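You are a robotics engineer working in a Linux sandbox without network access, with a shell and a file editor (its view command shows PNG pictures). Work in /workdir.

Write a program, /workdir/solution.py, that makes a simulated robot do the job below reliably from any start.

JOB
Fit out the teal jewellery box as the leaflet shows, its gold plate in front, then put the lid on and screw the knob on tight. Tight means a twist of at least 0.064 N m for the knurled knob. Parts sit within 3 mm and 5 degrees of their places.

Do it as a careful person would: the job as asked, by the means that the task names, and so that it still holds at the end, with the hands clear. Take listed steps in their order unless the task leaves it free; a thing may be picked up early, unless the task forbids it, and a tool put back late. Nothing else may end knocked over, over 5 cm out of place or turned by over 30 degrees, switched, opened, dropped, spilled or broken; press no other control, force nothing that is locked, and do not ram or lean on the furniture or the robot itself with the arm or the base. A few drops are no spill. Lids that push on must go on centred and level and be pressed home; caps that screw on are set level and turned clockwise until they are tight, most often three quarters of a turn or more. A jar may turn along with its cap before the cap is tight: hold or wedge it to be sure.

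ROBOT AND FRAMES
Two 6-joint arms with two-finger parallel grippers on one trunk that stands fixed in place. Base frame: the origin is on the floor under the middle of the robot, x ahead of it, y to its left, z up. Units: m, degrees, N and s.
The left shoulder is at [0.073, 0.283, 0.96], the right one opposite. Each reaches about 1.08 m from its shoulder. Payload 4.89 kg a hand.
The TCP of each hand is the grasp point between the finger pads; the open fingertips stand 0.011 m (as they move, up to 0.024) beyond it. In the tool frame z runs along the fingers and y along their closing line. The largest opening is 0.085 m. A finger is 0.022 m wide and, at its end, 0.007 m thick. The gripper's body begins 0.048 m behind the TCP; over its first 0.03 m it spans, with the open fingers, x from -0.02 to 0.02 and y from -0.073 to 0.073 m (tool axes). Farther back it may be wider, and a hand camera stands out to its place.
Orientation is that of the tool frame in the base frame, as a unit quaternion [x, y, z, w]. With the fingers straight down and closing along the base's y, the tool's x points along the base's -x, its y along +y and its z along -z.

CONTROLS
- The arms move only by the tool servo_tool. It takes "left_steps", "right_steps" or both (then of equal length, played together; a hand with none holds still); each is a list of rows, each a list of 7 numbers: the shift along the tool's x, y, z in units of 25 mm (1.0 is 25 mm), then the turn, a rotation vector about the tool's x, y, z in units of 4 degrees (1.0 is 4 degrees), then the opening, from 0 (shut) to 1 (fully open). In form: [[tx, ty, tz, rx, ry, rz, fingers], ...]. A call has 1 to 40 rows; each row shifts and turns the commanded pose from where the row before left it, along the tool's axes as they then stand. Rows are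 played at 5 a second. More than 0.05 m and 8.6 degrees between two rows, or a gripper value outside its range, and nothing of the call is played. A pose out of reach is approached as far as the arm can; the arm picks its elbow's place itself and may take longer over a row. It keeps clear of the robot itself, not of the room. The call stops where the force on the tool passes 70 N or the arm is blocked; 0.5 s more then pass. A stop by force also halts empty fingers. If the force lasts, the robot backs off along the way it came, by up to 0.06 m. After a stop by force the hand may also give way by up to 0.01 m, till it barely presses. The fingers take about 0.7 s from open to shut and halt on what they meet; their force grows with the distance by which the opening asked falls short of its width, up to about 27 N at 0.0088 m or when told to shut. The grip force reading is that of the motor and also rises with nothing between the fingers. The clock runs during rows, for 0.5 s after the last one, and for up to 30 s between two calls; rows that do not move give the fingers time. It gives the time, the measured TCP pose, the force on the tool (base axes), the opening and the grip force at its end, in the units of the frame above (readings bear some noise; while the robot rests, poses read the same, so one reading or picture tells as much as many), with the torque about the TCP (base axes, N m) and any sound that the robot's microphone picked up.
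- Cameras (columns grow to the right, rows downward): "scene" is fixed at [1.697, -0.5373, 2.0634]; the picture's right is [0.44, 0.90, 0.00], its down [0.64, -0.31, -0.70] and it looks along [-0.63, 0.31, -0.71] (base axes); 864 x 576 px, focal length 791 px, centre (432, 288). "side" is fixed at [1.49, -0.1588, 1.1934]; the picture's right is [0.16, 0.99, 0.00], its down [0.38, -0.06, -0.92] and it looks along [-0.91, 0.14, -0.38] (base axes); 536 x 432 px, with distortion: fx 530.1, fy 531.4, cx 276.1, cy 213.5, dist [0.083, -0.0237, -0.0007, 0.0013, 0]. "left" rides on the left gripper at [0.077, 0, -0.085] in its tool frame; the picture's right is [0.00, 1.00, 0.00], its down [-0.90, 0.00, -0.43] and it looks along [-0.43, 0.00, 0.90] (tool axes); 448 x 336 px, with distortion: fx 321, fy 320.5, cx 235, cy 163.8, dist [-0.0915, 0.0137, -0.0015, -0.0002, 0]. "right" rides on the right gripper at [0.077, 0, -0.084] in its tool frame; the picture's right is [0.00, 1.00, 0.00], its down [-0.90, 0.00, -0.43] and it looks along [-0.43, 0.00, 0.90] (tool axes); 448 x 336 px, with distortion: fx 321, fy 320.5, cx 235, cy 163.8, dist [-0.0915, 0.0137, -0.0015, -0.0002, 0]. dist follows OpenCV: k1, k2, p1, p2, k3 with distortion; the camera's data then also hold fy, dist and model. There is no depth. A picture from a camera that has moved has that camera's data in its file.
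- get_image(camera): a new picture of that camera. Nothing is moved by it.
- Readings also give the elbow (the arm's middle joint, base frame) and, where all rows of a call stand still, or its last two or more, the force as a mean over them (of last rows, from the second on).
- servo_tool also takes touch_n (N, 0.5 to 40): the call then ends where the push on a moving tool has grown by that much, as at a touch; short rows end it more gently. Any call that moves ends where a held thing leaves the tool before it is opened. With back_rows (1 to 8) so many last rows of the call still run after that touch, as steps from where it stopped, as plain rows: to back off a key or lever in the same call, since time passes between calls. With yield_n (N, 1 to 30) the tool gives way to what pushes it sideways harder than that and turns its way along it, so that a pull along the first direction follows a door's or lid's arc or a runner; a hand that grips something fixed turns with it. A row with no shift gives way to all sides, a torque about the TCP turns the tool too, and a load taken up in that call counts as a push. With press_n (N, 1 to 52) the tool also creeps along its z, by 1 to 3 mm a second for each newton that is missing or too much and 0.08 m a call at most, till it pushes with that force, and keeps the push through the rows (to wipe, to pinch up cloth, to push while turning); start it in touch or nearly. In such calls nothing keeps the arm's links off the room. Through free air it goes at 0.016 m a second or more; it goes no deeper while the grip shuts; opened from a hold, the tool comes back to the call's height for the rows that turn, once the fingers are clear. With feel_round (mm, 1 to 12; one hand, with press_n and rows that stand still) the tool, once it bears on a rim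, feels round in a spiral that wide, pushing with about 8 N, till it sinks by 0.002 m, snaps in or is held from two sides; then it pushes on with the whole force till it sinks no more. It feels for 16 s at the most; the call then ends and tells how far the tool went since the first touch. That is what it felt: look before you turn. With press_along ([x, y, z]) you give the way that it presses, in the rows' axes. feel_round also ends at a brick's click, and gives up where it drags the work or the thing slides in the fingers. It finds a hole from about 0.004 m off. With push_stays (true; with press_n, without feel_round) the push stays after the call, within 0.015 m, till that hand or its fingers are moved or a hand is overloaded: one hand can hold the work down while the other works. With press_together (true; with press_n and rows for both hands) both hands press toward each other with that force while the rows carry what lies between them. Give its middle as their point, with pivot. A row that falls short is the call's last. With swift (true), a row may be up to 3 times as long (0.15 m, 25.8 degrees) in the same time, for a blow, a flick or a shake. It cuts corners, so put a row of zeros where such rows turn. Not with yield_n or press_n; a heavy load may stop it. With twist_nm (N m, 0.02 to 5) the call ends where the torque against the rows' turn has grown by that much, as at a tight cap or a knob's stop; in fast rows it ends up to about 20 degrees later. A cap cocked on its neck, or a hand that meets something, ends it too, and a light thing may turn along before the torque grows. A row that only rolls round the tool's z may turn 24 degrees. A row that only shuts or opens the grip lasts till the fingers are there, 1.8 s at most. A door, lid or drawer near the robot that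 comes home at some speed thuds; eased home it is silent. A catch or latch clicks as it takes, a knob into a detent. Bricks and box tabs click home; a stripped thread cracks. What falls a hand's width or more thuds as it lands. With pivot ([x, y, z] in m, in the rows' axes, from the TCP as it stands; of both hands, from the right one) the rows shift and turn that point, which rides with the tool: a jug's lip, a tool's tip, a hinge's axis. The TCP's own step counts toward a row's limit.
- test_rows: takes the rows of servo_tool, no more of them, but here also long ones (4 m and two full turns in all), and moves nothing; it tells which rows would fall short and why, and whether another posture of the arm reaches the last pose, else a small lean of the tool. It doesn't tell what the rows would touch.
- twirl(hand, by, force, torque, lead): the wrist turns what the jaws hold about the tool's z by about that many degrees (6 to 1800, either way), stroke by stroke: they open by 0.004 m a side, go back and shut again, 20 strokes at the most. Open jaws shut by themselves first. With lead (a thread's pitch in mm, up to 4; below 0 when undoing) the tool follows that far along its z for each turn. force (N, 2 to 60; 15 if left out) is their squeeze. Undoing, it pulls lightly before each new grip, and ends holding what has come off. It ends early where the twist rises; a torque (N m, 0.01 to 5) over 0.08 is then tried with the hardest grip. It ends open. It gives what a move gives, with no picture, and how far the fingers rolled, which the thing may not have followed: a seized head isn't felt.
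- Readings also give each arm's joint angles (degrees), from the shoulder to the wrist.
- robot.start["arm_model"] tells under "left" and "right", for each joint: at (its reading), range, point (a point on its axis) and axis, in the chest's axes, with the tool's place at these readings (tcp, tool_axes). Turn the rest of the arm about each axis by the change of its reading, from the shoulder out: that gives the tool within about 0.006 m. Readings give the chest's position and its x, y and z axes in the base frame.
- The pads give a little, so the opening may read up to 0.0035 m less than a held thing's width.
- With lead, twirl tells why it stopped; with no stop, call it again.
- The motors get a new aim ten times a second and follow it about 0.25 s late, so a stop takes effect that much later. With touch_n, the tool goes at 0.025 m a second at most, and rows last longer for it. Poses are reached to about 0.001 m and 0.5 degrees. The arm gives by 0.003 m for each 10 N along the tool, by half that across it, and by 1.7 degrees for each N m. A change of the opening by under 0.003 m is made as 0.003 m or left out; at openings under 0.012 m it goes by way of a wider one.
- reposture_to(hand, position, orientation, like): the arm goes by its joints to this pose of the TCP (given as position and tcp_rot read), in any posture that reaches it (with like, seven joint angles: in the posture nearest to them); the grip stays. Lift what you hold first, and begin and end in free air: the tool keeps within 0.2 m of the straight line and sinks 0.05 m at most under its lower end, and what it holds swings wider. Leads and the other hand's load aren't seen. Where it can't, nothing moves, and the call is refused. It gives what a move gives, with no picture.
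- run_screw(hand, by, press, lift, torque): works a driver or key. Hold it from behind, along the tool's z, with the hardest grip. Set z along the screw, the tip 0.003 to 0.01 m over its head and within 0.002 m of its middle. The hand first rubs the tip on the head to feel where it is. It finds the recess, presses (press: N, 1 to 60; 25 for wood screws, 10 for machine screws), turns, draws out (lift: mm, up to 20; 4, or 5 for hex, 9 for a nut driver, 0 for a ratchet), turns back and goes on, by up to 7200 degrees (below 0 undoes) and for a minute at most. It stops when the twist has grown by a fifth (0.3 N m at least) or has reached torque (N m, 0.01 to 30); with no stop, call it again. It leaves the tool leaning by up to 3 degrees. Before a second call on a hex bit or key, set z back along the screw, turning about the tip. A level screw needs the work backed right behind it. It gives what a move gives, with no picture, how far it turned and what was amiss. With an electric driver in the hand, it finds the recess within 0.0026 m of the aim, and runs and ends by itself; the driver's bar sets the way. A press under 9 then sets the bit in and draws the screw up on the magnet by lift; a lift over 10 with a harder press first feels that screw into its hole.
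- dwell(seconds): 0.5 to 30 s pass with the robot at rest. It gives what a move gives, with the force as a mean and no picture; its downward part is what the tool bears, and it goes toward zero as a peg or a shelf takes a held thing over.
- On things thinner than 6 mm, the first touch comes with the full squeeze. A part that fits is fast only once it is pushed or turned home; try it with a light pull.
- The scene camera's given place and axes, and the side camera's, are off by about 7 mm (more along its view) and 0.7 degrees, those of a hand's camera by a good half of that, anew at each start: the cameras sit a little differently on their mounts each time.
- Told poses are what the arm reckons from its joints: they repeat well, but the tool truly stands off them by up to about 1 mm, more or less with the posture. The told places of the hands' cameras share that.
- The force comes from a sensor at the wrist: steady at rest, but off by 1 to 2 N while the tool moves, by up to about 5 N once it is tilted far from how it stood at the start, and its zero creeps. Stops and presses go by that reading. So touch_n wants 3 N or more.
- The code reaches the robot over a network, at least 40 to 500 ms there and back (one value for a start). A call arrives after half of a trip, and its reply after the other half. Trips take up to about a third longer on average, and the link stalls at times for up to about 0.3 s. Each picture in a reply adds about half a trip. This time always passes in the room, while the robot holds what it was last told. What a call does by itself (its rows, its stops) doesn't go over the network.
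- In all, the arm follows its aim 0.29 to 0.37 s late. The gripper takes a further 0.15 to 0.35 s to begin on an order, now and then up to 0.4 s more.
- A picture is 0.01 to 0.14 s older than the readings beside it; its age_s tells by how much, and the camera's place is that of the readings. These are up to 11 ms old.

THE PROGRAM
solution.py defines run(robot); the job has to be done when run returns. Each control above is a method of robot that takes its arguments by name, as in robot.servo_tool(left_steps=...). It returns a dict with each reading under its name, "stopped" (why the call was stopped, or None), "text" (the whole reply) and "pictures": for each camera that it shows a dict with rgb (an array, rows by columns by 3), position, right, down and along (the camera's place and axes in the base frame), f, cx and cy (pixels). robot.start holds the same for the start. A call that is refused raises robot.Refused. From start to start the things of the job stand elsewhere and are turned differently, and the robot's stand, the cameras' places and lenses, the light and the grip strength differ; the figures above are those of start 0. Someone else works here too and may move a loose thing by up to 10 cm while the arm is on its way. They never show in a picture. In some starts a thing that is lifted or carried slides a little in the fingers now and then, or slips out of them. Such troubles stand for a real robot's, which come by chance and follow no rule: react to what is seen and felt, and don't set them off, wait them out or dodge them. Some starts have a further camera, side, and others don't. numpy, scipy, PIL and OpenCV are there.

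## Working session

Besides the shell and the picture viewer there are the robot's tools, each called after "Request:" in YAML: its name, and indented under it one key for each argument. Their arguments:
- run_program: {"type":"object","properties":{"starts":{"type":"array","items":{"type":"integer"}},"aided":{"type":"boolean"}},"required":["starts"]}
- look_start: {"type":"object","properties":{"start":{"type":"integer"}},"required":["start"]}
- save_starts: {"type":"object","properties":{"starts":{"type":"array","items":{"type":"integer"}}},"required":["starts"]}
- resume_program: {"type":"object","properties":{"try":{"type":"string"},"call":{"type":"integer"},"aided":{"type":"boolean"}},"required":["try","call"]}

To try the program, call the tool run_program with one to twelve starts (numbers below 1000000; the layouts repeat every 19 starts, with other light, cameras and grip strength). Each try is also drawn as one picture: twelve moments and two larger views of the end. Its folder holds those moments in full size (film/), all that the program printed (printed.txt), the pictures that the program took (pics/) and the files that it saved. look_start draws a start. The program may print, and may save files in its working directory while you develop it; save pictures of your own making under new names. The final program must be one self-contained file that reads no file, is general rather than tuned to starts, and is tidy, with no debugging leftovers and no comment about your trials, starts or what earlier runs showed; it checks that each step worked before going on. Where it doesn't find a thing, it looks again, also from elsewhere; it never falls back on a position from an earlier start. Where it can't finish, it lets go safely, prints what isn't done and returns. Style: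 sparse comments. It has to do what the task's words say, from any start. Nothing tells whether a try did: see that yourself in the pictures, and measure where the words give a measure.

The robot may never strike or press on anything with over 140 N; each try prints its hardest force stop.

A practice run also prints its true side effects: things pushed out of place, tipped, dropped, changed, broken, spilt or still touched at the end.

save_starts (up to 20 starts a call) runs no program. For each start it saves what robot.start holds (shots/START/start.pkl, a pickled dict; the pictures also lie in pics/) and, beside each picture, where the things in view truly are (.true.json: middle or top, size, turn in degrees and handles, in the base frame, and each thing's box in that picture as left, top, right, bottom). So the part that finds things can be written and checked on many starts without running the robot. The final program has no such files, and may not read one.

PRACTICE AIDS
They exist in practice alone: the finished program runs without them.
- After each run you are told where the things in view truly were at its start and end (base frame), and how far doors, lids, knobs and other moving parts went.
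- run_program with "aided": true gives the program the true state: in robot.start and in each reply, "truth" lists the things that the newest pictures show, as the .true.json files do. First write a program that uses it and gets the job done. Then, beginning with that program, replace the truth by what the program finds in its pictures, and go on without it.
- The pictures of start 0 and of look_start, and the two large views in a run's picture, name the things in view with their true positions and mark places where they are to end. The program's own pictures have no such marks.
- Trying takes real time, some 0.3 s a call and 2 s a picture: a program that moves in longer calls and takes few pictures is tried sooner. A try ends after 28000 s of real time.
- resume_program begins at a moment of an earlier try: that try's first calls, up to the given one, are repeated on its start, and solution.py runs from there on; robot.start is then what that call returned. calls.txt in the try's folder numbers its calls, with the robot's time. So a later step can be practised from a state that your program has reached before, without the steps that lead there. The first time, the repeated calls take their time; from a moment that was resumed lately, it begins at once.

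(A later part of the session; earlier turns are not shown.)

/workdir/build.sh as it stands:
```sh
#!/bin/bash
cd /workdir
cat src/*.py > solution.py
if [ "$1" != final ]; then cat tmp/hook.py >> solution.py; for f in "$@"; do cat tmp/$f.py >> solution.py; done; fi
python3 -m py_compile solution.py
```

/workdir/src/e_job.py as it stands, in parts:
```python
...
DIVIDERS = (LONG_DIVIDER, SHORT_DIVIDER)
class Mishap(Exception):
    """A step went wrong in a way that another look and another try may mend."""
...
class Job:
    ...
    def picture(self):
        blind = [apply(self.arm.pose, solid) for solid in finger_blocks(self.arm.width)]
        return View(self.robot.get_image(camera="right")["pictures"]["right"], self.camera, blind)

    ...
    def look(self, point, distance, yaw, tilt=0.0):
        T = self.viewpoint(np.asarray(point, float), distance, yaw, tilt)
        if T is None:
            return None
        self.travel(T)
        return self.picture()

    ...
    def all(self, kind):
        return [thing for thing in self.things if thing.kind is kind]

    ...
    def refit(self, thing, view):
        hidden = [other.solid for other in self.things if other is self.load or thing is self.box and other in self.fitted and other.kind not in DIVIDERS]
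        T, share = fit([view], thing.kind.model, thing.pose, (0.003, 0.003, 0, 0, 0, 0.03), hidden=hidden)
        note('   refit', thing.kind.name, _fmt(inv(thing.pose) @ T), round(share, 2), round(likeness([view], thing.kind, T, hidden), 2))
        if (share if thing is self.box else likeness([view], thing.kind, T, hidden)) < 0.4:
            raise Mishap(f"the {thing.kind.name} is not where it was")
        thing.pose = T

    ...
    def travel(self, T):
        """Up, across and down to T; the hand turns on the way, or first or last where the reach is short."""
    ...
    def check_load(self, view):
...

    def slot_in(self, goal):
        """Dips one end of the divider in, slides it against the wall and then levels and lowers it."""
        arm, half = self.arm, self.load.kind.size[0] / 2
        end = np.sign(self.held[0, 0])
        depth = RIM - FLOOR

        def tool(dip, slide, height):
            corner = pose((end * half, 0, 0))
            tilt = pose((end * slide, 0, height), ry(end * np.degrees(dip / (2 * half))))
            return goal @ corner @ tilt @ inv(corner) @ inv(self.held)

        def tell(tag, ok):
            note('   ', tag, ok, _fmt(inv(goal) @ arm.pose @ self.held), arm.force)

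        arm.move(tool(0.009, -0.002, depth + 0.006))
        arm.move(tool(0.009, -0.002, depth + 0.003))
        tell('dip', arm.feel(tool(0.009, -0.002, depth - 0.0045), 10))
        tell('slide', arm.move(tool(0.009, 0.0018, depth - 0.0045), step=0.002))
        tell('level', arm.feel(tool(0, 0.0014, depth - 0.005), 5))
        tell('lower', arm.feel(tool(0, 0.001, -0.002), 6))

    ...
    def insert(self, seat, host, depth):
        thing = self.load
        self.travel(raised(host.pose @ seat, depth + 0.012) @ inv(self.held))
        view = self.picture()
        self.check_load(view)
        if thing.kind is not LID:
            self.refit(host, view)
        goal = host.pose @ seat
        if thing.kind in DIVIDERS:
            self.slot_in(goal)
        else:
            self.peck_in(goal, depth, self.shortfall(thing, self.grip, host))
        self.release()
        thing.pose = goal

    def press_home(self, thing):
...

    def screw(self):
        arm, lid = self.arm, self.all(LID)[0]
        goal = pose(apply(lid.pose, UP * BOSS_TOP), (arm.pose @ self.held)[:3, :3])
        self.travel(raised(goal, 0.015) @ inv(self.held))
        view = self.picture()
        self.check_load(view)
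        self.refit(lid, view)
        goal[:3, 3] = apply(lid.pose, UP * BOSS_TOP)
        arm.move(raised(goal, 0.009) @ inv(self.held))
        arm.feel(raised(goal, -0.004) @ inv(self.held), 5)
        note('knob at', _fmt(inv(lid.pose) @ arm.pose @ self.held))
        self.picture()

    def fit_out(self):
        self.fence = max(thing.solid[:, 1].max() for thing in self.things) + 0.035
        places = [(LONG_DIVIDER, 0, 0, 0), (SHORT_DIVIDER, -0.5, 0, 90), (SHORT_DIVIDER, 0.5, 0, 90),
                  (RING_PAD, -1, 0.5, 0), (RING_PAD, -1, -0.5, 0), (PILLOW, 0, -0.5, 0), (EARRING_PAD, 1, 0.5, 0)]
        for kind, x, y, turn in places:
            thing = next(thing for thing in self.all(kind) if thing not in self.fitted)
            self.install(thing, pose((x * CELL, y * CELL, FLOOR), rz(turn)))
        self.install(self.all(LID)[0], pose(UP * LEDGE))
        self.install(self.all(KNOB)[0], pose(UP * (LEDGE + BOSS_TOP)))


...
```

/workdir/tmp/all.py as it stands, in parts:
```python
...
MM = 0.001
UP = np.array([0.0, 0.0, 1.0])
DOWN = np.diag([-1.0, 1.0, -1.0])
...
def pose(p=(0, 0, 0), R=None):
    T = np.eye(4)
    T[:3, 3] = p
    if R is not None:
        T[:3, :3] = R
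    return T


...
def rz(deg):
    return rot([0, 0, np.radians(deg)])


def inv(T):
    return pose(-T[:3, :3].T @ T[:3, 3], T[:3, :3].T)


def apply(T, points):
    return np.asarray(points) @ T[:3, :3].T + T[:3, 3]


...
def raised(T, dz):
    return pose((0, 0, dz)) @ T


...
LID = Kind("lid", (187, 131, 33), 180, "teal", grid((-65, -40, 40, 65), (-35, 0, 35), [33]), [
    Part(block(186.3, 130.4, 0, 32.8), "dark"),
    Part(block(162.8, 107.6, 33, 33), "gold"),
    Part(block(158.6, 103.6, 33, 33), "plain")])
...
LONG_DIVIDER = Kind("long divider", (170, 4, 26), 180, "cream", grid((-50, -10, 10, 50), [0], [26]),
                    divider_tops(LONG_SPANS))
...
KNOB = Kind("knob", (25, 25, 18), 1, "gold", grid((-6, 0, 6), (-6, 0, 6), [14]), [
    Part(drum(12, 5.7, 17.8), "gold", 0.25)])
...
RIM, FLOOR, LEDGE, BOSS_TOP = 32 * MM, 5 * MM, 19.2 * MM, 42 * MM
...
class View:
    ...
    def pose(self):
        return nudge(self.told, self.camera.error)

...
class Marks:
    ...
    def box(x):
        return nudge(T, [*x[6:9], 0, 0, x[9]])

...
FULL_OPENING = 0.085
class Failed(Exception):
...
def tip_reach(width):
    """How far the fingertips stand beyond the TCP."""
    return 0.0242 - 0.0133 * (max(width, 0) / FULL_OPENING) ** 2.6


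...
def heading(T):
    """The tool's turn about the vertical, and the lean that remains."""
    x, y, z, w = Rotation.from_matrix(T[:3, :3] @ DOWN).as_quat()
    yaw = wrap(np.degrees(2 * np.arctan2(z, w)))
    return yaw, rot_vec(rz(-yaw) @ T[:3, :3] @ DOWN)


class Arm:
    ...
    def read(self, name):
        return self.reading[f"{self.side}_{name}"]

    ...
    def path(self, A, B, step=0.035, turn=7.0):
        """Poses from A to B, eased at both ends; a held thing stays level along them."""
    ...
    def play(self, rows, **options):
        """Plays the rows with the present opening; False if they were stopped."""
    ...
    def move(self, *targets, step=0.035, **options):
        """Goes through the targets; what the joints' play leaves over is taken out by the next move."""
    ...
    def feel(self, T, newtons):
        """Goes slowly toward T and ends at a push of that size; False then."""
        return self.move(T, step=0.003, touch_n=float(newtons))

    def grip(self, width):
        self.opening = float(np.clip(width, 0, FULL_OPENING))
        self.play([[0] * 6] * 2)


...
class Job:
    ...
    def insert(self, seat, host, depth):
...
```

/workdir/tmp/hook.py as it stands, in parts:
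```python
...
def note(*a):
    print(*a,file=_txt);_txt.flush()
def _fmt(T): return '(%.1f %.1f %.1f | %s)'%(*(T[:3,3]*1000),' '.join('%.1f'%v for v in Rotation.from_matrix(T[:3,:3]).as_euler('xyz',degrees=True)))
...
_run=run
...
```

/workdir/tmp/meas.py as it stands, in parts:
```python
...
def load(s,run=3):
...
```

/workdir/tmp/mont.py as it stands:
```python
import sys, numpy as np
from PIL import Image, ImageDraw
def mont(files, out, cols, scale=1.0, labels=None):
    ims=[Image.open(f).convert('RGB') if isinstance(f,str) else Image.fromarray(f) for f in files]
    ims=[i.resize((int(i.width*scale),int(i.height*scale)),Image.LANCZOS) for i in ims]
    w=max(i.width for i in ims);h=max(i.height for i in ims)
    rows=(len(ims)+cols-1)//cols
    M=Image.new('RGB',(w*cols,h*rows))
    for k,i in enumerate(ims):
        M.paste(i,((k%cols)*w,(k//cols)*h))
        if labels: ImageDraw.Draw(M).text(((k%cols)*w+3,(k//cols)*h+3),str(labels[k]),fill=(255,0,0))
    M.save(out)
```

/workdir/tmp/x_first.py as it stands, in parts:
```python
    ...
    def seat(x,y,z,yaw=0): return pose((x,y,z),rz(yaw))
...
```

```bash
cd /workdir && python3 -c "
import sys;sys.path.insert(0,'tmp')
from mont import mont
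d='runs/014_start3/pics/'
import glob
fs=sorted(glob.glob(d+'*_right.png'))
print(len(fs))
sel=[d+n+'_right.png' for n in ['020','033','038','043','069','095','120','141']]+fs[-8:]
mont(sel,'tmp/a.png',4,1.0,[s[-13:-10] for s in sel])"; sed -n 30,75p runs/014_start3/dev.txt | cut -c1-200
```

```text
49
#27 t=67.6 r servo n=13 {'touch_n': 6.0} [0.4123, 0.2, 0.7836] F [0.0, -0.3, 0.5] M [0.06, 0.02, 0.01] w 0.0163 0.0 
#28 t=69.4 r servo n=2  [0.4123, 0.2, 0.7837] F [0.0, 0.0, 0.3] M [-0.01, 0.02, 0.0] w 0.0041 22.3 
#29 pic right
   load (0.5 0.8 1.0 | -0.2 0.2 0.2) 0.93
#30 t=71.4 r servo n=4  [0.4124, 0.2003, 0.838] F [0.0, -0.3, -0.3] M [0.04, 0.02, 0.01] w 0.0041 22.2 
      T long divider 1 [0.402, 0.206, 0.815] -29.0 tilt 0 in tool [-12.   0.  23.]
#31 pic right
   load (-0.6 0.8 0.4 | -0.2 0.7 0.2) 0.85
#32 t=77.9 r servo n=26  [0.602, 0.1051, 0.8195] F [0.5, 0.1, 0.1] M [-0.01, 0.1, -0.02] w 0.0041 22.4 
      T long divider 1 [0.614, 0.107, 0.797] -173.0 tilt 1 in tool [-12.   0.  22.]
#33 pic right
   load (0.1 -0.1 1.7 | 0.0 1.5 -0.0) 0.18
   refit box (-0.0 -0.3 0.0 | 0.0 0.0 0.0) 0.98 0.98
#34 t=79.5 r servo n=2  [0.6027, 0.1041, 0.8168] F [-0.3, 0.1, -0.6] M [-0.01, -0.05, -0.03] w 0.0041 22.1 
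      T long divider 1 [0.616, 0.106, 0.795] -173.0 tilt 3 in tool [-12.   0.  22.]
#35 t=80.8 r servo n=2  [0.6019, 0.1047, 0.8149] F [-0.3, 0.0, -0.1] M [0.02, -0.05, 0.0] w 0.0041 22.3 
      T long divider 1 [0.615, 0.107, 0.793] -173.0 tilt 3 in tool [-12.   1.  23.]
#36 t=82.8 r servo n=6 {'touch_n': 10.0} [0.6021, 0.1038, 0.8074] F [-0.3, -0.3, 0.1] M [0.03, -0.03, -0.01] w 0.0041 21.8 
      T long divider 1 [0.615, 0.106, 0.785] -173.0 tilt 3 in tool [-12.   0.  23.]
    dip True (-1.8 0.3 27.5 | -0.2 3.0 0.2) [-0.3 -0.3  0.1]
#37 t=84.2 r servo n=3  [0.5986, 0.1036, 0.8061] F [0.7, 0.2, 0.1] M [-0.05, 0.01, -0.02] w 0.0041 21.8 
      T long divider 1 [0.612, 0.106, 0.784] -173.0 tilt 3 in tool [-12.   1.  23.]
    slide True (1.7 0.1 26.2 | -0.2 3.0 0.2) [0.7 0.2 0.1]
#38 t=85.6 r servo n=3 {'touch_n': 5.0} [0.6003, 0.104, 0.803] F [0.1, -0.2, 0.2] M [0.01, 0.03, -0.02] w 0.0041 22.8 
      T long divider 1 [0.612, 0.105, 0.78] -173.0 tilt 0 in tool [-12.  -0.  23.]
    level True (1.7 0.2 22.4 | 0.2 0.1 -0.3) [ 0.1 -0.2  0.2]
#39 t=89.0 r servo n=12 {'touch_n': 6.0} [0.6016, 0.1045, 0.7806] F [-1.2, -0.6, 3.3] M [0.04, -0.37, -0.01] w 0.0041 22.1 
      T long divider 1 [0.613, 0.106, 0.758] -173.0 tilt 0 in tool [-11.   0.  23.]
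    lower True (0.3 -0.1 0.0 | 0.2 0.2 -0.2) [-1.2 -0.6  3.3]
#40 t=90.6 r servo n=2  [0.6017, 0.1046, 0.7784] F [-0.5, -0.1, 0.6] M [0.02, -0.05, -0.01] w 0.0108 0.1 
#41 t=92.0 r servo n=3  [0.6012, 0.1044, 0.8138] F [-0.3, 0.0, -0.4] M [0.02, -0.03, -0.03] w 0.0108 0.0 
#42 t=93.8 r servo n=2  [0.6142, 0.1056, 0.8139] F [-0.8, 0.1, 0.0] M [-0.02, -0.1, 0.0] w 0.0 21.2 
#43 t=96.9 r servo n=12 {'touch_n': 8.0} [0.6139, 0.1053, 0.7952] F [0.1, 0.3, 1.7] M [-0.01, -0.01, 0.0] w 0.0 15.5 stopped in row 11 (right hand): the force on the tool changed by as much as was ask
   press 0.1
#44 t=98.1 r servo n=2  [0.6146, 0.106, 0.8251] F [-0.4, 0.1, -0.4] M [0.0, -0.05, -0.01] w 0.0 21.3 
===== short divider (366.0 141.3 747.9 | 0.0 0.0 -29.4)
   plan (0, 151, 97) 2.2
#45 t=104.2 r servo n=26  [0.3509, 0.15, 0.8334] F [-0.1, -0.1, -0.2] M [0.02, -0.02, 0.01] w 0.0161 0.1 
#46 pic right
   refit short divider (0.5 0.6 0.0 | 0.0 0.0 0.1) 0.99 0.99
#47 t=105.7 r servo n=2  [0.3516, 0.1495, 0.8109] F [-0.3, -0.1, 0.5] M [0.02, -0.03, 0.0] w 0.0161 0.0 
#48 t=109.1 r servo n=13 {'touch_n': 6.0} [0.3516, 0.1496, 0.7835] F [0.0, 0.0, -0.3] M [0.0, 0.02, -0.01] w 0.0161 0.0 
#49 t=110.8 r servo n=2  [0.3517, 0.1496, 0.7835] F [-0.2, 0.0, 0.1] M [0.0, 0.01, 0.0] w 0.0041 22.8 
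#50 pic right
   load (0.1 0.9 0.4 | -0.3 -0.8 0.1) 0.97
#51 t=112.8 r servo n=4  [0.3527, 0.1491, 0.8377] F [-0.3, 0.5, -0.3] M [-0.07, -0.04, -0.02] w 0.0041 22.2 
```

View /workdir/tmp/a.png

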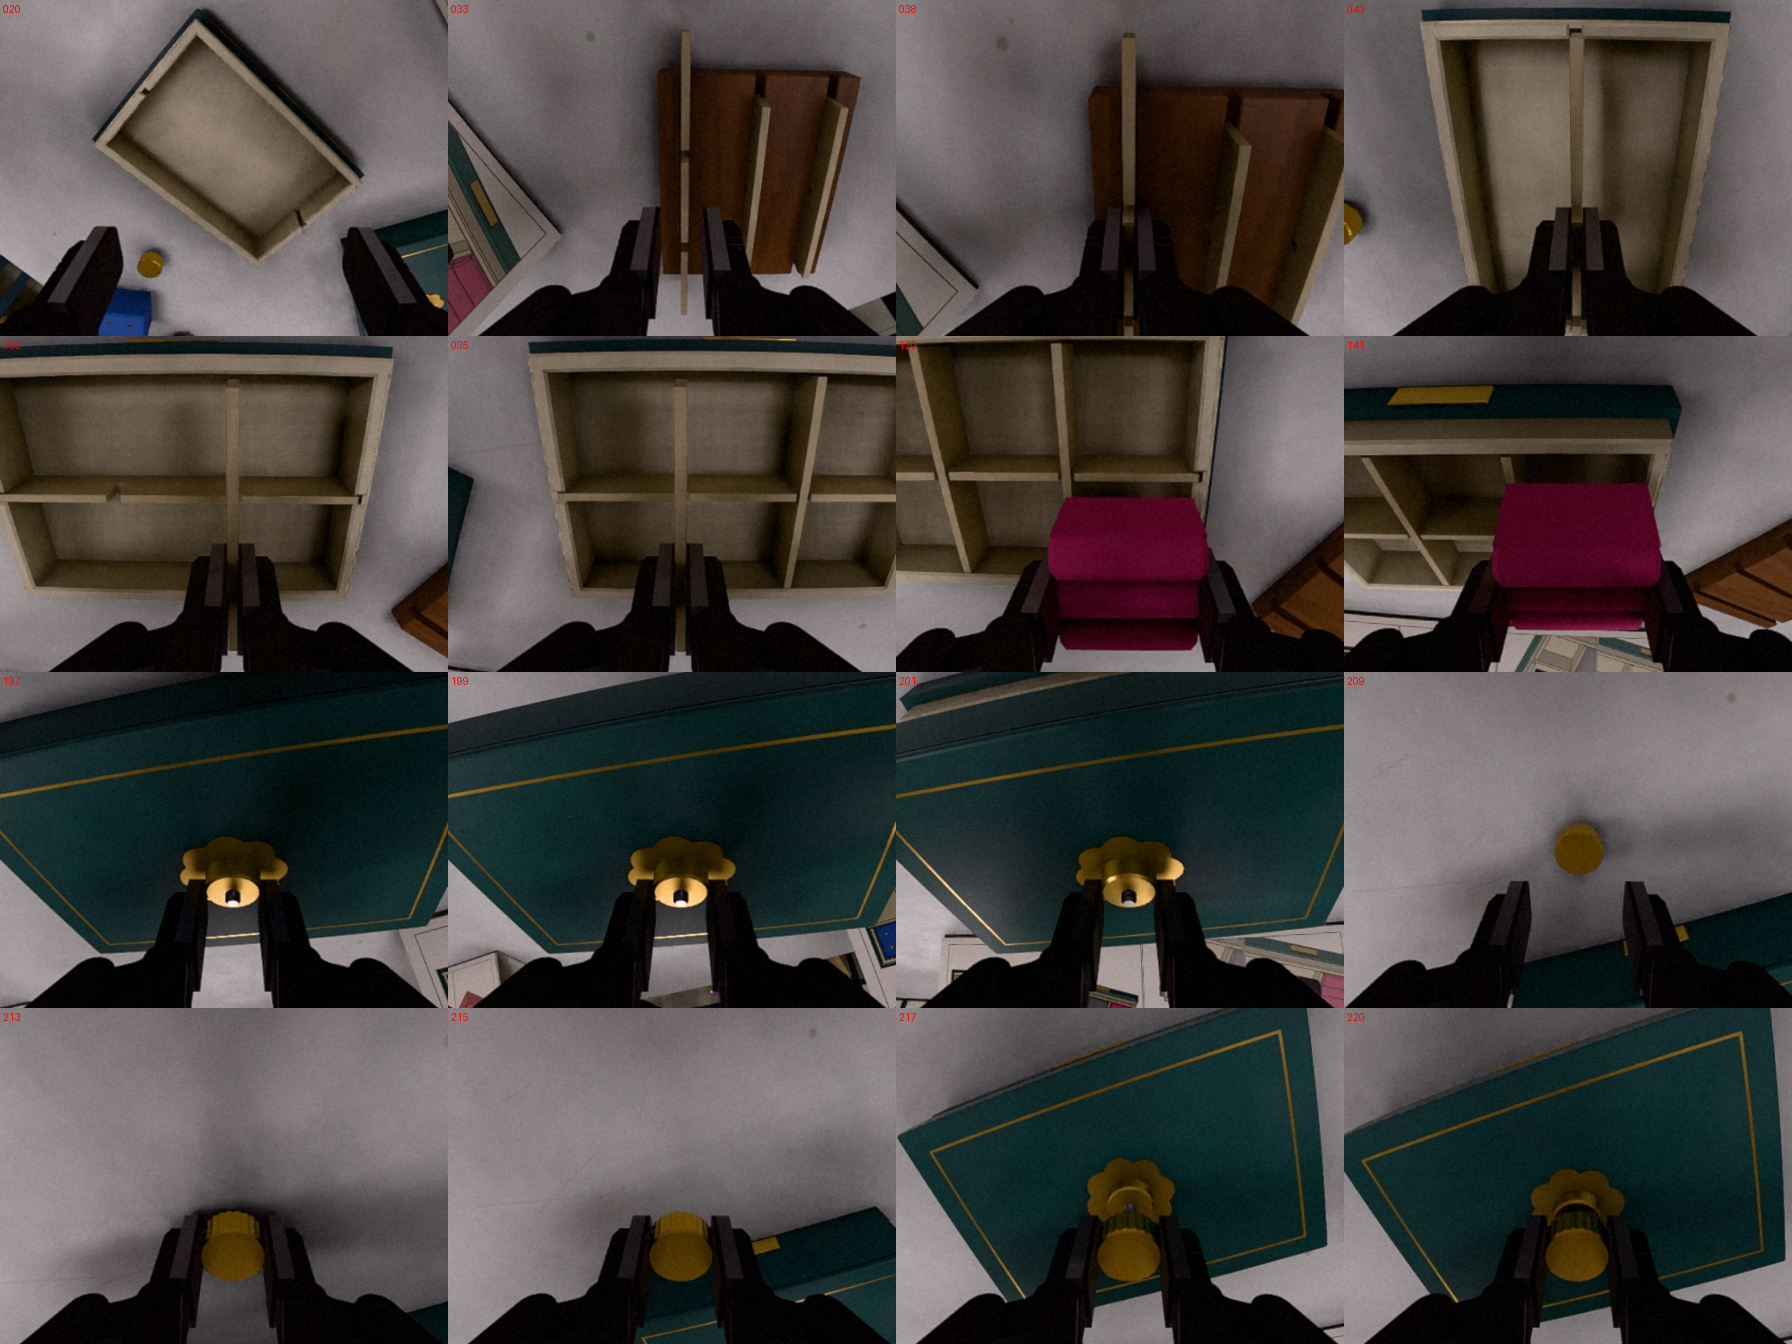

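```bash
cd /workdir && python3 - <<'EOF'
import re
s=open('src/e_job.py').read()
s=s.replace('''        goal = host.pose @ seat
        if thing.kind in DIVIDERS:
            self.slot_in(goal)
''','''        goal = host.pose @ seat
        if thing.kind in DIVIDERS:
            self.level_on_rim(seat)
            self.slot_in(goal)
''')
s=s.replace('''    def slot_in(self, goal):''','''    def level_on_rim(self, seat):
        """Sets the divider on the nearest wall, which levels it in the fingers and tells how deep it sits in them."""
        x, y = (0, -57.5 * MM) if self.load.kind is LONG_DIVIDER else (np.sign(seat[0, 3]) * 85.5 * MM, 0)
        T = self.box.pose @ pose((x, y, RIM), seat[:3, :3]) @ inv(self.held)
        self.arm.move(raised(T, 0.012))
        if self.arm.feel(raised(T, -0.005), 7):
            raise Mishap("the box's rim was not felt")
        slid = self.arm.pose[2, 3] - T[2, 3]
        note('   slid %.1f' % (slid * 1000))
        self.held = inv(raised(T, slid)) @ T @ self.held
        self.arm.move(raised(T, slid + 0.012))

    def slot_in(self, goal):''')
a=s.index('    def screw(self):');b=s.index('    def fit_out')
s=s[:a]+'''    def twist(self):
        readings = []
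        for _ in range(3):
            self.arm.play([[0] * 6])
            readings.append(self.arm.read("moment")[2])
        return np.mean(readings)

    def screw(self):
        arm, lid = self.arm, self.all(LID)[0]
        base = apply(arm.chest, arm.pivots[0])
        start = rz(np.degrees(np.arctan2(*(lid.pose[:3, 3] - base)[1::-1])) + 110) @ DOWN
        goal = pose(apply(lid.pose, UP * BOSS_TOP), start @ self.held[:3, :3])
        self.travel(raised(goal, 0.017) @ inv(self.held))
        view = self.picture()
        self.check_load(view)
        self.refit(lid, view)
        goal[:3, 3] = apply(lid.pose, UP * BOSS_TOP)
        arm.move(raised(goal, 0.014) @ inv(self.held))
        arm.feel(raised(goal, -0.004) @ inv(self.held), 4)
        note('knob at', _fmt(inv(lid.pose) @ arm.pose @ self.held))
        T = pose(goal[:3, 3] + UP * (tip_reach(0.024) + 0.0055), start)
        limit, turned = 0.07, 0
        for stroke in range(14):
            before = arm.pose
            free = arm.play([[0, 0, 0, 0, 0, 1.5]] * 40, press_n=4.0, twist_nm=limit)
            turned += (heading(before)[0] - heading(arm.pose)[0] + 20) % 360 - 20
            arm.aim = arm.pose
            twist = self.twist()
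            arm.grip(0.036)
            twist -= self.twist()
            note('   stroke', stroke, round(turned), free, 'twist %.3f' % twist)
            if twist > 0.085:
                break
            limit += 0.015 * (not free)
            arm.move(T, T)
            arm.grip(0)
            if abs(arm.width - 0.0245) > 0.002:
                raise Failed("knob fell")
        knob, self.load = self.load, None
        knob.pose = goal
        self.press_home(knob)

'''+s[b:]
open('src/e_job.py','w').write(s)
EOF
cat > tmp/x_stat.py <<'EOF'
NAMES={LID:'teal box lid',KNOB:'knurled knob'}
def _find(self,thing):
    arm=self.arm
    if self.load:
        if arm.width > self.grip.width - 2.5 * MM:
            print('still held',thing.kind.name);raise SystemExit
        self.load=None
    arm.move(raised(arm.aim,0.06));arm.opening=FULL_OPENING
    def truth():
        o=self.robot.get_image(camera='scene')
        c=[t for t in o['truth'] if t['name']==NAMES.get(thing.kind,thing.kind.name)]
        known=[apply(o.pose,UP*o.kind.size[2]/2) for o in self.all(thing.kind) if o is not thing]
        return [t for t in c if all(np.linalg.norm(k-t['centre'])>0.01 for k in known)]
    self.look((0.35,-0.2,self.table),0.4,20)
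    c=truth()
    note('LOST',c)
    print('lost',thing.kind.name,[(t['centre'],t.get('tilt')) for t in c])
    p=c[0]['centre'] if c else thing.pose[:3,3]
    for yaw,tilt in ((-40,0),(20,20),(90,0),(160,0)): self.look(p,0.28,yaw,tilt)
    if not c or thing.kind in DIVIDERS or c[0].get('tilt',0)>5: raise SystemExit
    t=c[0];thing.pose=pose(t['centre'][:2]+[t['foot_top_z'][0]],rz(t.get('yaw',0)))
Job.find=_find
def _dev(robot):
    try: _run(robot)
    except SystemExit: pass
EOF
./build.sh x_stat
```

```text
(no output)
```

Request:
run_program:
  starts: [4,5,6,7]
  aided: true

```text
start 4: the program ran to its end; ended at 642 s after 338 calls; force stops 0; side effects: jb knob is still touched; picture: runs/018_start4/film.png
truly, at the start (base frame, m): teal jewellery box middle [0.648, 0.017, 0.756], turned -91.0 degrees; long divider middle [0.41, 0.083, 0.761], turned 23.0 degrees; short divider middle [0.439, 0.015, 0.761], turned 23.0 degrees; short divider middle [0.424, 0.049, 0.761], turned 23.0 degrees; ring pad middle [0.515, -0.207, 0.758], turned 23.0 degrees; ring pad middle [0.82, -0.206, 0.758], turned 145.0 degrees; watch pillow middle [0.907, -0.112, 0.758], turned -27.0 degrees; earring pad middle [0.708, -0.193, 0.758], turned -106.0 degrees; teal box lid middle [0.825, 0.034, 0.763], turned -87.0 degrees; knurled knob middle [0.798, -0.102, 0.749], turned 100.0 degrees; leaflet middle [0.67, 0.306, 0.873], turned 0.0 degrees; divider rack middle [0.424, 0.049, 0.749], turned 23.0 degrees
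truly, at the end (base frame, m): teal jewellery box middle [0.643, 0.015, 0.756], turned -91.0 degrees; long divider middle [0.643, 0.014, 0.758], turned 89.0 degrees; short divider middle [0.644, 0.042, 0.758], turned -1.0 degrees; short divider middle [0.643, -0.013, 0.758], turned 0.0 degrees; ring pad middle [0.672, 0.069, 0.763], turned 88.0 degrees; ring pad middle [0.617, 0.07, 0.763], turned 89.0 degrees; watch pillow middle [0.616, 0.015, 0.763], turned -91.0 degrees; earring pad middle [0.669, -0.041, 0.763], turned -91.0 degrees; teal box lid middle [0.643, 0.014, 0.825], turned -91.0 degrees; knurled knob middle [0.643, 0.014, 0.853], turned 89.0 degrees; divider rack middle [0.425, 0.048, 0.749], turned 23.0 degrees; leaflet middle [0.67, 0.306, 0.873], turned 0.0 degrees

start 5: the program ran to its end; ended at 650 s after 340 calls; force stops 0; side effects: jb knob is still touched; picture: runs/018_start5/film.png
truly, at the start (base frame, m): teal jewellery box middle [0.602, 0.058, 0.756], turned 78.0 degrees; long divider middle [0.409, 0.236, 0.761], turned 9.0 degrees; short divider middle [0.42, 0.163, 0.761], turned 9.0 degrees; short divider middle [0.414, 0.199, 0.761], turned 9.0 degrees; ring pad middle [0.664, -0.118, 0.758], turned -105.0 degrees; ring pad middle [0.931, -0.104, 0.758], turned -107.0 degrees; watch pillow middle [0.628, 0.214, 0.758], turned 167.0 degrees; earring pad middle [0.427, 0.057, 0.758], turned 121.0 degrees; teal box lid middle [0.867, 0.082, 0.763], turned -165.0 degrees; knurled knob middle [0.757, -0.085, 0.749], turned 55.0 degrees; leaflet middle [0.707, 0.39, 0.873], turned 3.0 degrees; divider rack middle [0.414, 0.199, 0.749], turned 9.0 degrees
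truly, at the end (base frame, m): teal jewellery box middle [0.596, 0.055, 0.756], turned 65.0 degrees; long divider middle [0.596, 0.056, 0.758], turned 65.0 degrees; short divider middle [0.584, 0.031, 0.758], turned -25.0 degrees; short divider middle [0.608, 0.081, 0.758], turned -24.0 degrees; ring pad middle [0.597, -0.007, 0.763], turned -115.0 degrees; ring pad middle [0.548, 0.017, 0.763], turned -115.0 degrees; watch pillow middle [0.62, 0.045, 0.763], turned -117.0 degrees; earring pad middle [0.594, 0.118, 0.763], turned 155.0 degrees; teal box lid middle [0.596, 0.056, 0.824], turned -115.0 degrees; knurled knob middle [0.596, 0.056, 0.852], turned 14.0 degrees; divider rack middle [0.414, 0.197, 0.749], turned 9.0 degrees; leaflet middle [0.707, 0.39, 0.873], turned 3.0 degrees
truly, parts that move: red gift tray left inner wall turns from 90 (shut) to 0 (open) degrees: 0 at the start, 0 to 0 on the way, 0 at the end; red gift tray left wall top turns from 90 (shut) to 0 (open) degrees: 0 at the start, 0 to 0 on the way, 0 at the end; red gift tray left outer wall turns from 90 (shut) to 0 (open) degrees: 0 at the start, 0 to 0 on the way, 0 at the end

start 6: the program ran to its end; ended at 355 s after 198 calls; force stops 0; side effects: none; picture: runs/018_start6/film.png
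truly, at the start (base frame, m): teal jewellery box middle [0.625, 0.001, 0.756], turned 8.0 degrees; long divider middle [0.36, 0.058, 0.761], turned -12.0 degrees; short divider middle [0.344, -0.015, 0.761], turned -12.0 degrees; short divider middle [0.352, 0.021, 0.761], turned -12.0 degrees; ring pad middle [0.476, 0.131, 0.758], turned -60.0 degrees; ring pad middle [0.892, -0.154, 0.758], turned 52.0 degrees; watch pillow middle [0.982, -0.096, 0.758], turned 71.0 degrees; earring pad middle [0.677, -0.124, 0.758], turned -162.0 degrees; teal box lid middle [0.88, 0.05, 0.763], turned -21.0 degrees; knurled knob middle [0.761, -0.089, 0.749], turned -123.0 degrees; leaflet middle [0.643, 0.343, 0.873], turned -5.0 degrees; divider rack middle [0.352, 0.021, 0.749], turned -12.0 degrees
truly, at the end (base frame, m): teal jewellery box middle [0.623, -0.001, 0.756], turned 8.0 degrees; long divider middle [0.622, -0.001, 0.758], turned 8.0 degrees; short divider middle [0.594, -0.005, 0.758], turned 98.0 degrees; short divider middle [0.65, 0.003, 0.758], turned 98.0 degrees; ring pad middle [0.563, 0.02, 0.763], turned 8.0 degrees; ring pad middle [0.571, -0.036, 0.763], turned 8.0 degrees; watch pillow middle [0.625, -0.03, 0.763], turned 8.0 degrees; earring pad middle [0.673, 0.034, 0.763], turned -174.0 degrees; teal box lid middle [0.661, -0.004, 0.794], turned 4.0 degrees; knurled knob middle [0.761, -0.089, 0.749], turned -123.0 degrees; leaflet middle [0.643, 0.343, 0.873], turned -5.0 degrees; divider rack middle [0.352, 0.02, 0.749], turned -12.0 degrees
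truly, parts that move: red gift tray left inner wall turns from 90 (shut) to 0 (open) degrees: 0 at the start, 0 to 0 on the way, 0 at the end; red gift tray left wall top turns from 90 (shut) to 0 (open) degrees: 0 at the start, 0 to 0 on the way, 0 at the end; red gift tray left outer wall turns from 90 (shut) to 0 (open) degrees: 0 at the start, 0 to 0 on the way, 0 at the end; red gift tray left back ear turns from 90 (shut) to 0 (open) degrees: 0 at the start, 0 to 0 on the way, 0 at the end
lost lid [([0.661, -0.004, 0.794], 16)]

start 7: the program ran to its end; ended at 620 s after 338 calls; force stops 0; side effects: jb knob is still touched; picture: runs/018_start7/film.png
truly, at the start (base frame, m): teal jewellery box middle [0.666, 0.125, 0.756], turned 110.0 degrees; long divider middle [0.442, 0.197, 0.761], turned 9.0 degrees; short divider middle [0.453, 0.124, 0.761], turned 9.0 degrees; short divider middle [0.447, 0.161, 0.761], turned 9.0 degrees; ring pad middle [0.417, -0.09, 0.758], turned 159.0 degrees; ring pad middle [0.925, -0.059, 0.758], turned 161.0 degrees; watch pillow middle [0.757, -0.038, 0.758], turned 16.0 degrees; earring pad middle [0.535, -0.089, 0.758], turned 103.0 degrees; teal box lid middle [0.939, 0.085, 0.763], turned -20.0 degrees; knurled knob middle [0.788, -0.101, 0.749], turned -145.0 degrees; leaflet middle [0.736, 0.393, 0.873], turned -2.0 degrees; divider rack middle [0.447, 0.161, 0.749], turned 9.0 degrees
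truly, at the end (base frame, m): teal jewellery box middle [0.667, 0.125, 0.756], turned 110.0 degrees; long divider middle [0.667, 0.125, 0.758], turned 110.0 degrees; short divider middle [0.677, 0.099, 0.758], turned 20.0 degrees; short divider middle [0.658, 0.151, 0.758], turned 20.0 degrees; ring pad middle [0.712, 0.083, 0.763], turned 110.0 degrees; ring pad middle [0.66, 0.063, 0.763], turned 110.0 degrees; watch pillow middle [0.693, 0.134, 0.763], turned 109.0 degrees; earring pad middle [0.623, 0.168, 0.763], turned 110.0 degrees; teal box lid middle [0.667, 0.124, 0.823], turned -70.0 degrees; knurled knob middle [0.667, 0.124, 0.851], turned -174.0 degrees; divider rack middle [0.447, 0.161, 0.749], turned 8.0 degrees; leaflet middle [0.736, 0.393, 0.873], turned -2.0 degrees
truly, parts that move: red gift tray left inner wall turns from 90 (shut) to 0 (open) degrees: 0 at the start, 0 to 0 on the way, 0 at the end; red gift tray left wall top turns from 90 (shut) to 0 (open) degrees: 0 at the start, 0 to 0 on the way, 0 at the end; red gift tray left front ear turns from 90 (shut) to 0 (open) degrees: 0 at the start, 0 to 0 on the way, 0 at the end; red gift tray left outer wall turns from 90 (shut) to 0 (open) degrees: 0 at the start, 0 to 0 on the way, 0 at the end; red gift tray left back ear turns from 90 (shut) to 0 (open) degrees: 0 at the start, 0 to 0 on the way, 0 at the end
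```

```bash
cd /workdir; for s in 4 5 7; do echo == $s; grep -E 'stroke|knob at|slid|press -?[0-9]|peck|MISHAP|plan' runs/018_start$s/dev.txt | cut -c1-90 | tr '\n' ';' ; echo; done; grep -n -A22 'stroke 5' runs/018_start7/dev.txt | cut -c1-220
```

```text
== 4
   plan (0, 23, 89) 1.3;   slid 0.2;    slide True (-1.8 0.1 26.8 | -0.2 -3.1 -0.2) [0.3 1.1 0.2];   press -0.8;   plan (0, 23, -1) 2.4;   slid 0.2;    slide True (-2.3 -0.5 27.6 | -0.1 -4.5 -0.3) [1.3 1.4 1.2];   press -0.8;   plan (0, 23, -1) 2.4;   slid -0.1;    slide True (-2.2 -0.6 27.5 | 0.1 -4.8 0.0) [2.5 0.1 1.7];   press -0.8;   plan (0, 23, 89) 1.3;   peck 0 0 above 16.9 (0.3 -0.0 16.9 | 0.0 -0.2 -0.1);   press -0.9;   plan (0, 55, -1) 1.7;   peck 0 0 above 16.9 (-0.3 0.5 16.9 | -0.2 0.2 0.2);   press -0.8;   plan (0, 153, 89) 2.0;   peck 0 0 above 16.3 (-0.0 -0.3 16.3 | 0.0 -0.1 0.1);   press -1.3;   plan (0, 74, 89) 0.5;   peck 0 0 above 16.4 (0.1 0.1 16.4 | -0.2 -0.1 0.1);   press -0.9;   plan (0, 73, 69) 0.1;   peck 0 0 above -0.6 (0.2 -0.0 -0.6 | 0.2 -0.1 0.0);   plan (0, 58, 74) 0.4;knob at (-0.2 0.1 46.0 | -0.3 -0.5 73.1);   stroke 0 240 True twist 0.020;   stroke 1 480 True twist 0.013;   stroke 2 720 True twist 0.000;   stroke 3 960 True twist -0.010;   stroke 4 1200 True twist 0.000;   stroke 5 1440 True twist 0.010;   stroke 6 1532 False twist -0.073;   stroke 7 1540 False twist -0.117;   stroke 8 1543 False twist -0.107;   stroke 9 1552 False twist -0.107;   stroke 10 1555 False twist -0.120;   stroke 11 1563 False twist -0.117;   stroke 12 1569 False twist -0.110;   stroke 13 1575 False twist -0.040;   press -5.0;
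== 5
   plan (0, 9, 78) 1.4;   slid 0.2;    slide True (-2.1 0.3 26.6 | -0.1 -3.0 0.4) [-0.3  0.6  0.1];   press -0.5;   plan (0, 9, -12) 2.9;   slid 0.3;    slide True (-1.9 0.1 27.6 | 0.3 -4.8 -0.3) [1.4 0.3 0.4];   press -0.5;   plan (0, 9, -12) 2.9;   slid 0.3;    slide True (-1.7 0.2 27.0 | -0.1 -4.8 0.1) [0.5 0.2 0.1];   press -0.4;   plan (-10, 73, 78) 10.2;   peck 0 0 above 16.8 (0.3 0.4 16.8 | 0.1 -0.1 -0.2);   press -0.3;   plan (0, -15, -12) 3.3;   peck 0 0 above 16.9 (-0.1 -0.5 16.9 | 0.0 -0.2 0.2);   press -0.4;   plan (0, -13, 78) 1.8;   peck 0 0 above 29.5 (0.2 -0.2 29.5 | 0.1 -0.2 -0.0);   peck 1 0 above 21.6 (0.5 0.5 21.6 | -0.1 0.3 0.1);   press -0.7;   plan (0, 31, 79) 1.0;   peck 0 0 above 16.9 (-0.3 -0.4 16.9 | -0.1 -0.0 0.1);   press -0.3;   plan (-10, 45, 109) 11.3;   peck 0 0 above -0.3 (0.2 -0.1 -0.3 | 0.2 -0.2 0.1);   plan (0, 73, 34) 0.9;knob at (0.3 0.3 45.4 | 0.0 -0.0 27.9);   stroke 0 240 True twist 0.007;   stroke 1 480 True twist 0.013;   stroke 2 720 True twist 0.010;   stroke 3 960 True twist 0.013;   stroke 4 1200 True twist 0.010;   stroke 5 1440 True twist 0.017;   stroke 6 1541 False twist -0.097;   stroke 7 1546 False twist -0.103;   stroke 8 1547 False twist -0.103;   stroke 9 1551 False twist -0.123;   stroke 10 1557 False twist -0.107;   stroke 11 1563 False twist -0.097;   stroke 12 1569 False twist -0.090;   stroke 13 1574 False twist -0.110;   press -5.3;
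== 7
   plan (0, 9, 110) 2.0;   slid 0.5;    slide True (-2.1 -0.2 27.1 | -0.1 -3.2 -0.3) [-1.   1.7  0.4];   press -0.7;   plan (0, 9, 20) 2.2;   slid 0.9;    slide True (-1.8 -0.3 27.0 | 0.0 -4.5 -0.0) [1.5 1.  0.5];   press -0.5;   plan (0, 9, 20) 2.2;   slid 0.3;    slide True (-2.3 -0.1 27.2 | -0.2 -4.8 0.0) [0.2 0.  0.3];   press -0.4;   plan (-10, 71, 20) 11.0;   peck 0 0 above 16.7 (-0.5 -0.4 16.7 | -0.3 0.3 0.2);   press -0.4;   plan (0, 69, 20) 1.0;   peck 0 0 above 17.6 (-0.4 0.2 17.6 | -0.0 0.2 0.3);   press -0.4;   plan (0, 16, 110) 1.9;   peck 0 0 above 17.8 (0.5 -0.5 17.8 | 0.0 0.0 -0.3);   press -0.9;   plan (0, 103, 110) 1.5;   peck 0 0 above 17.0 (0.3 0.2 17.0 | -0.2 0.3 -0.2);   press -0.2;   plan (-30, 60, 10) 31.4;   peck 0 0 above 0.0 (0.4 -0.0 0.0 | -0.0 -0.1 0.1);   plan (0, 72, 65) 0.2;knob at (0.2 -0.6 46.7 | 0.3 -0.4 -3.5);   stroke 0 240 True twist 0.010;   stroke 1 480 True twist 0.017;   stroke 2 720 True twist 0.013;   stroke 3 960 True twist 0.017;   stroke 4 1200 True twist 0.000;   stroke 5 1440 True twist 0.007;   stroke 6 1529 False twist -0.060;   stroke 7 1536 False twist -0.103;   stroke 8 1541 False twist -0.110;   stroke 9 1545 False twist -0.107;   stroke 10 1550 False twist -0.127;   stroke 11 1562 False twist -0.073;   stroke 12 1576 False twist -0.113;   stroke 13 1589 False twist -0.017;   press -5.2;
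435:   stroke 5 1440 True twist 0.007
436-#253 t=511.8 r servo n=39  [0.6659, 0.125, 0.8267] F [0.4, 0.3, -0.6] M [-0.03, 0.05, 0.01] w 0.0364 0.1 
437-#254 t=513.4 r servo n=2  [0.6658, 0.125, 0.8267] F [0.1, 0.5, -0.3] M [-0.07, 0.0, 0.0] w 0.0244 29.6 
438-#255 t=517.3 r servo n=40 {'press_n': 4.0, 'twist_nm': 0.07} [0.666, 0.1251, 0.8265] F [-1.0, 0.1, 0.7] M [-0.01, -0.13, -0.07] w 0.0244 29.9 stopped in row 17 (right hand): the torque grew by the amount asked; the c
439-      T knurled knob 1 [0.666, 0.125, 0.809] -161.0 tilt 0 in tool [ 0. -0. 18.]
440-#256 t=518.3 r servo n=1  [0.666, 0.1251, 0.8265] F [-0.3, 0.0, 0.4] M [0.01, -0.06, -0.06] w 0.0244 29.8 
441-#257 t=519.2 r servo n=1  [0.666, 0.1251, 0.8265] F [-0.3, 0.2, 0.0] M [-0.01, -0.05, -0.06] w 0.0244 29.8 
442-#258 t=520.2 r servo n=1  [0.666, 0.1251, 0.8265] F [-0.4, 0.1, 0.3] M [-0.01, -0.08, -0.05] w 0.0244 29.6 
443-#259 t=521.7 r servo n=2  [0.666, 0.1251, 0.8266] F [-0.6, 0.1, 0.4] M [-0.01, -0.1, 0.01] w 0.0364 0.0 
444-#260 t=522.7 r servo n=1  [0.666, 0.1251, 0.8265] F [-0.6, 0.0, 0.3] M [-0.01, -0.11, 0.0] w 0.0364 0.0 
445-#261 t=523.6 r servo n=1  [0.666, 0.1251, 0.8265] F [-0.6, 0.2, 0.2] M [-0.03, -0.09, 0.01] w 0.0364 0.1 
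446-#262 t=524.6 r servo n=1  [0.666, 0.1251, 0.8265] F [-0.7, 0.2, 0.1] M [-0.03, -0.1, 0.0] w 0.0364 0.0 
447-   stroke 6 1529 False twist -0.060
448-#263 t=528.7 r servo n=17  [0.6659, 0.1252, 0.8306] F [0.0, 0.4, 0.3] M [-0.05, -0.02, 0.01] w 0.0364 0.0 
449-#264 t=530.3 r servo n=2  [0.6659, 0.1252, 0.8306] F [-0.2, 0.5, 0.1] M [-0.08, -0.06, 0.0] w 0.0244 30.3 
450-#265 t=531.5 r servo n=40 {'press_n': 4.0, 'twist_nm': 0.085} [0.6661, 0.1253, 0.8306] F [0.8, 0.4, -0.3] M [-0.04, 0.05, -0.13] w 0.0244 30.2 stopped in row 3 (right hand): the torque grew by the amount asked; the c
451-      T knurled knob 1 [0.666, 0.125, 0.809] -168.0 tilt 0 in tool [ 0.  0. 22.]
452-#266 t=532.4 r servo n=1  [0.6661, 0.1253, 0.8306] F [0.7, 0.4, -1.0] M [-0.02, -0.02, -0.11] w 0.0244 29.6 
453-#267 t=533.4 r servo n=1  [0.6661, 0.1253, 0.8306] F [1.1, 0.2, -0.8] M [0.0, 0.03, -0.1] w 0.0244 30.0 
454-#268 t=534.3 r servo n=1  [0.6661, 0.1253, 0.8306] F [0.8, 0.5, -0.7] M [-0.04, -0.01, -0.1] w 0.0244 29.7 
455-#269 t=535.9 r servo n=2  [0.6661, 0.1253, 0.8306] F [-0.1, 0.3, -0.8] M [-0.04, -0.02, 0.0] w 0.0364 0.1 
456-#270 t=536.8 r servo n=1  [0.6661, 0.1253, 0.8306] F [-0.1, 0.5, -1.1] M [-0.06, -0.02, 0.0] w 0.0364 0.1 
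457-#271 t=537.7 r servo n=1  [0.6661, 0.1253, 0.8306] F [-0.1, 0.4, -0.9] M [-0.05, -0.04, 0.0] w 0.0364 0.1 
```

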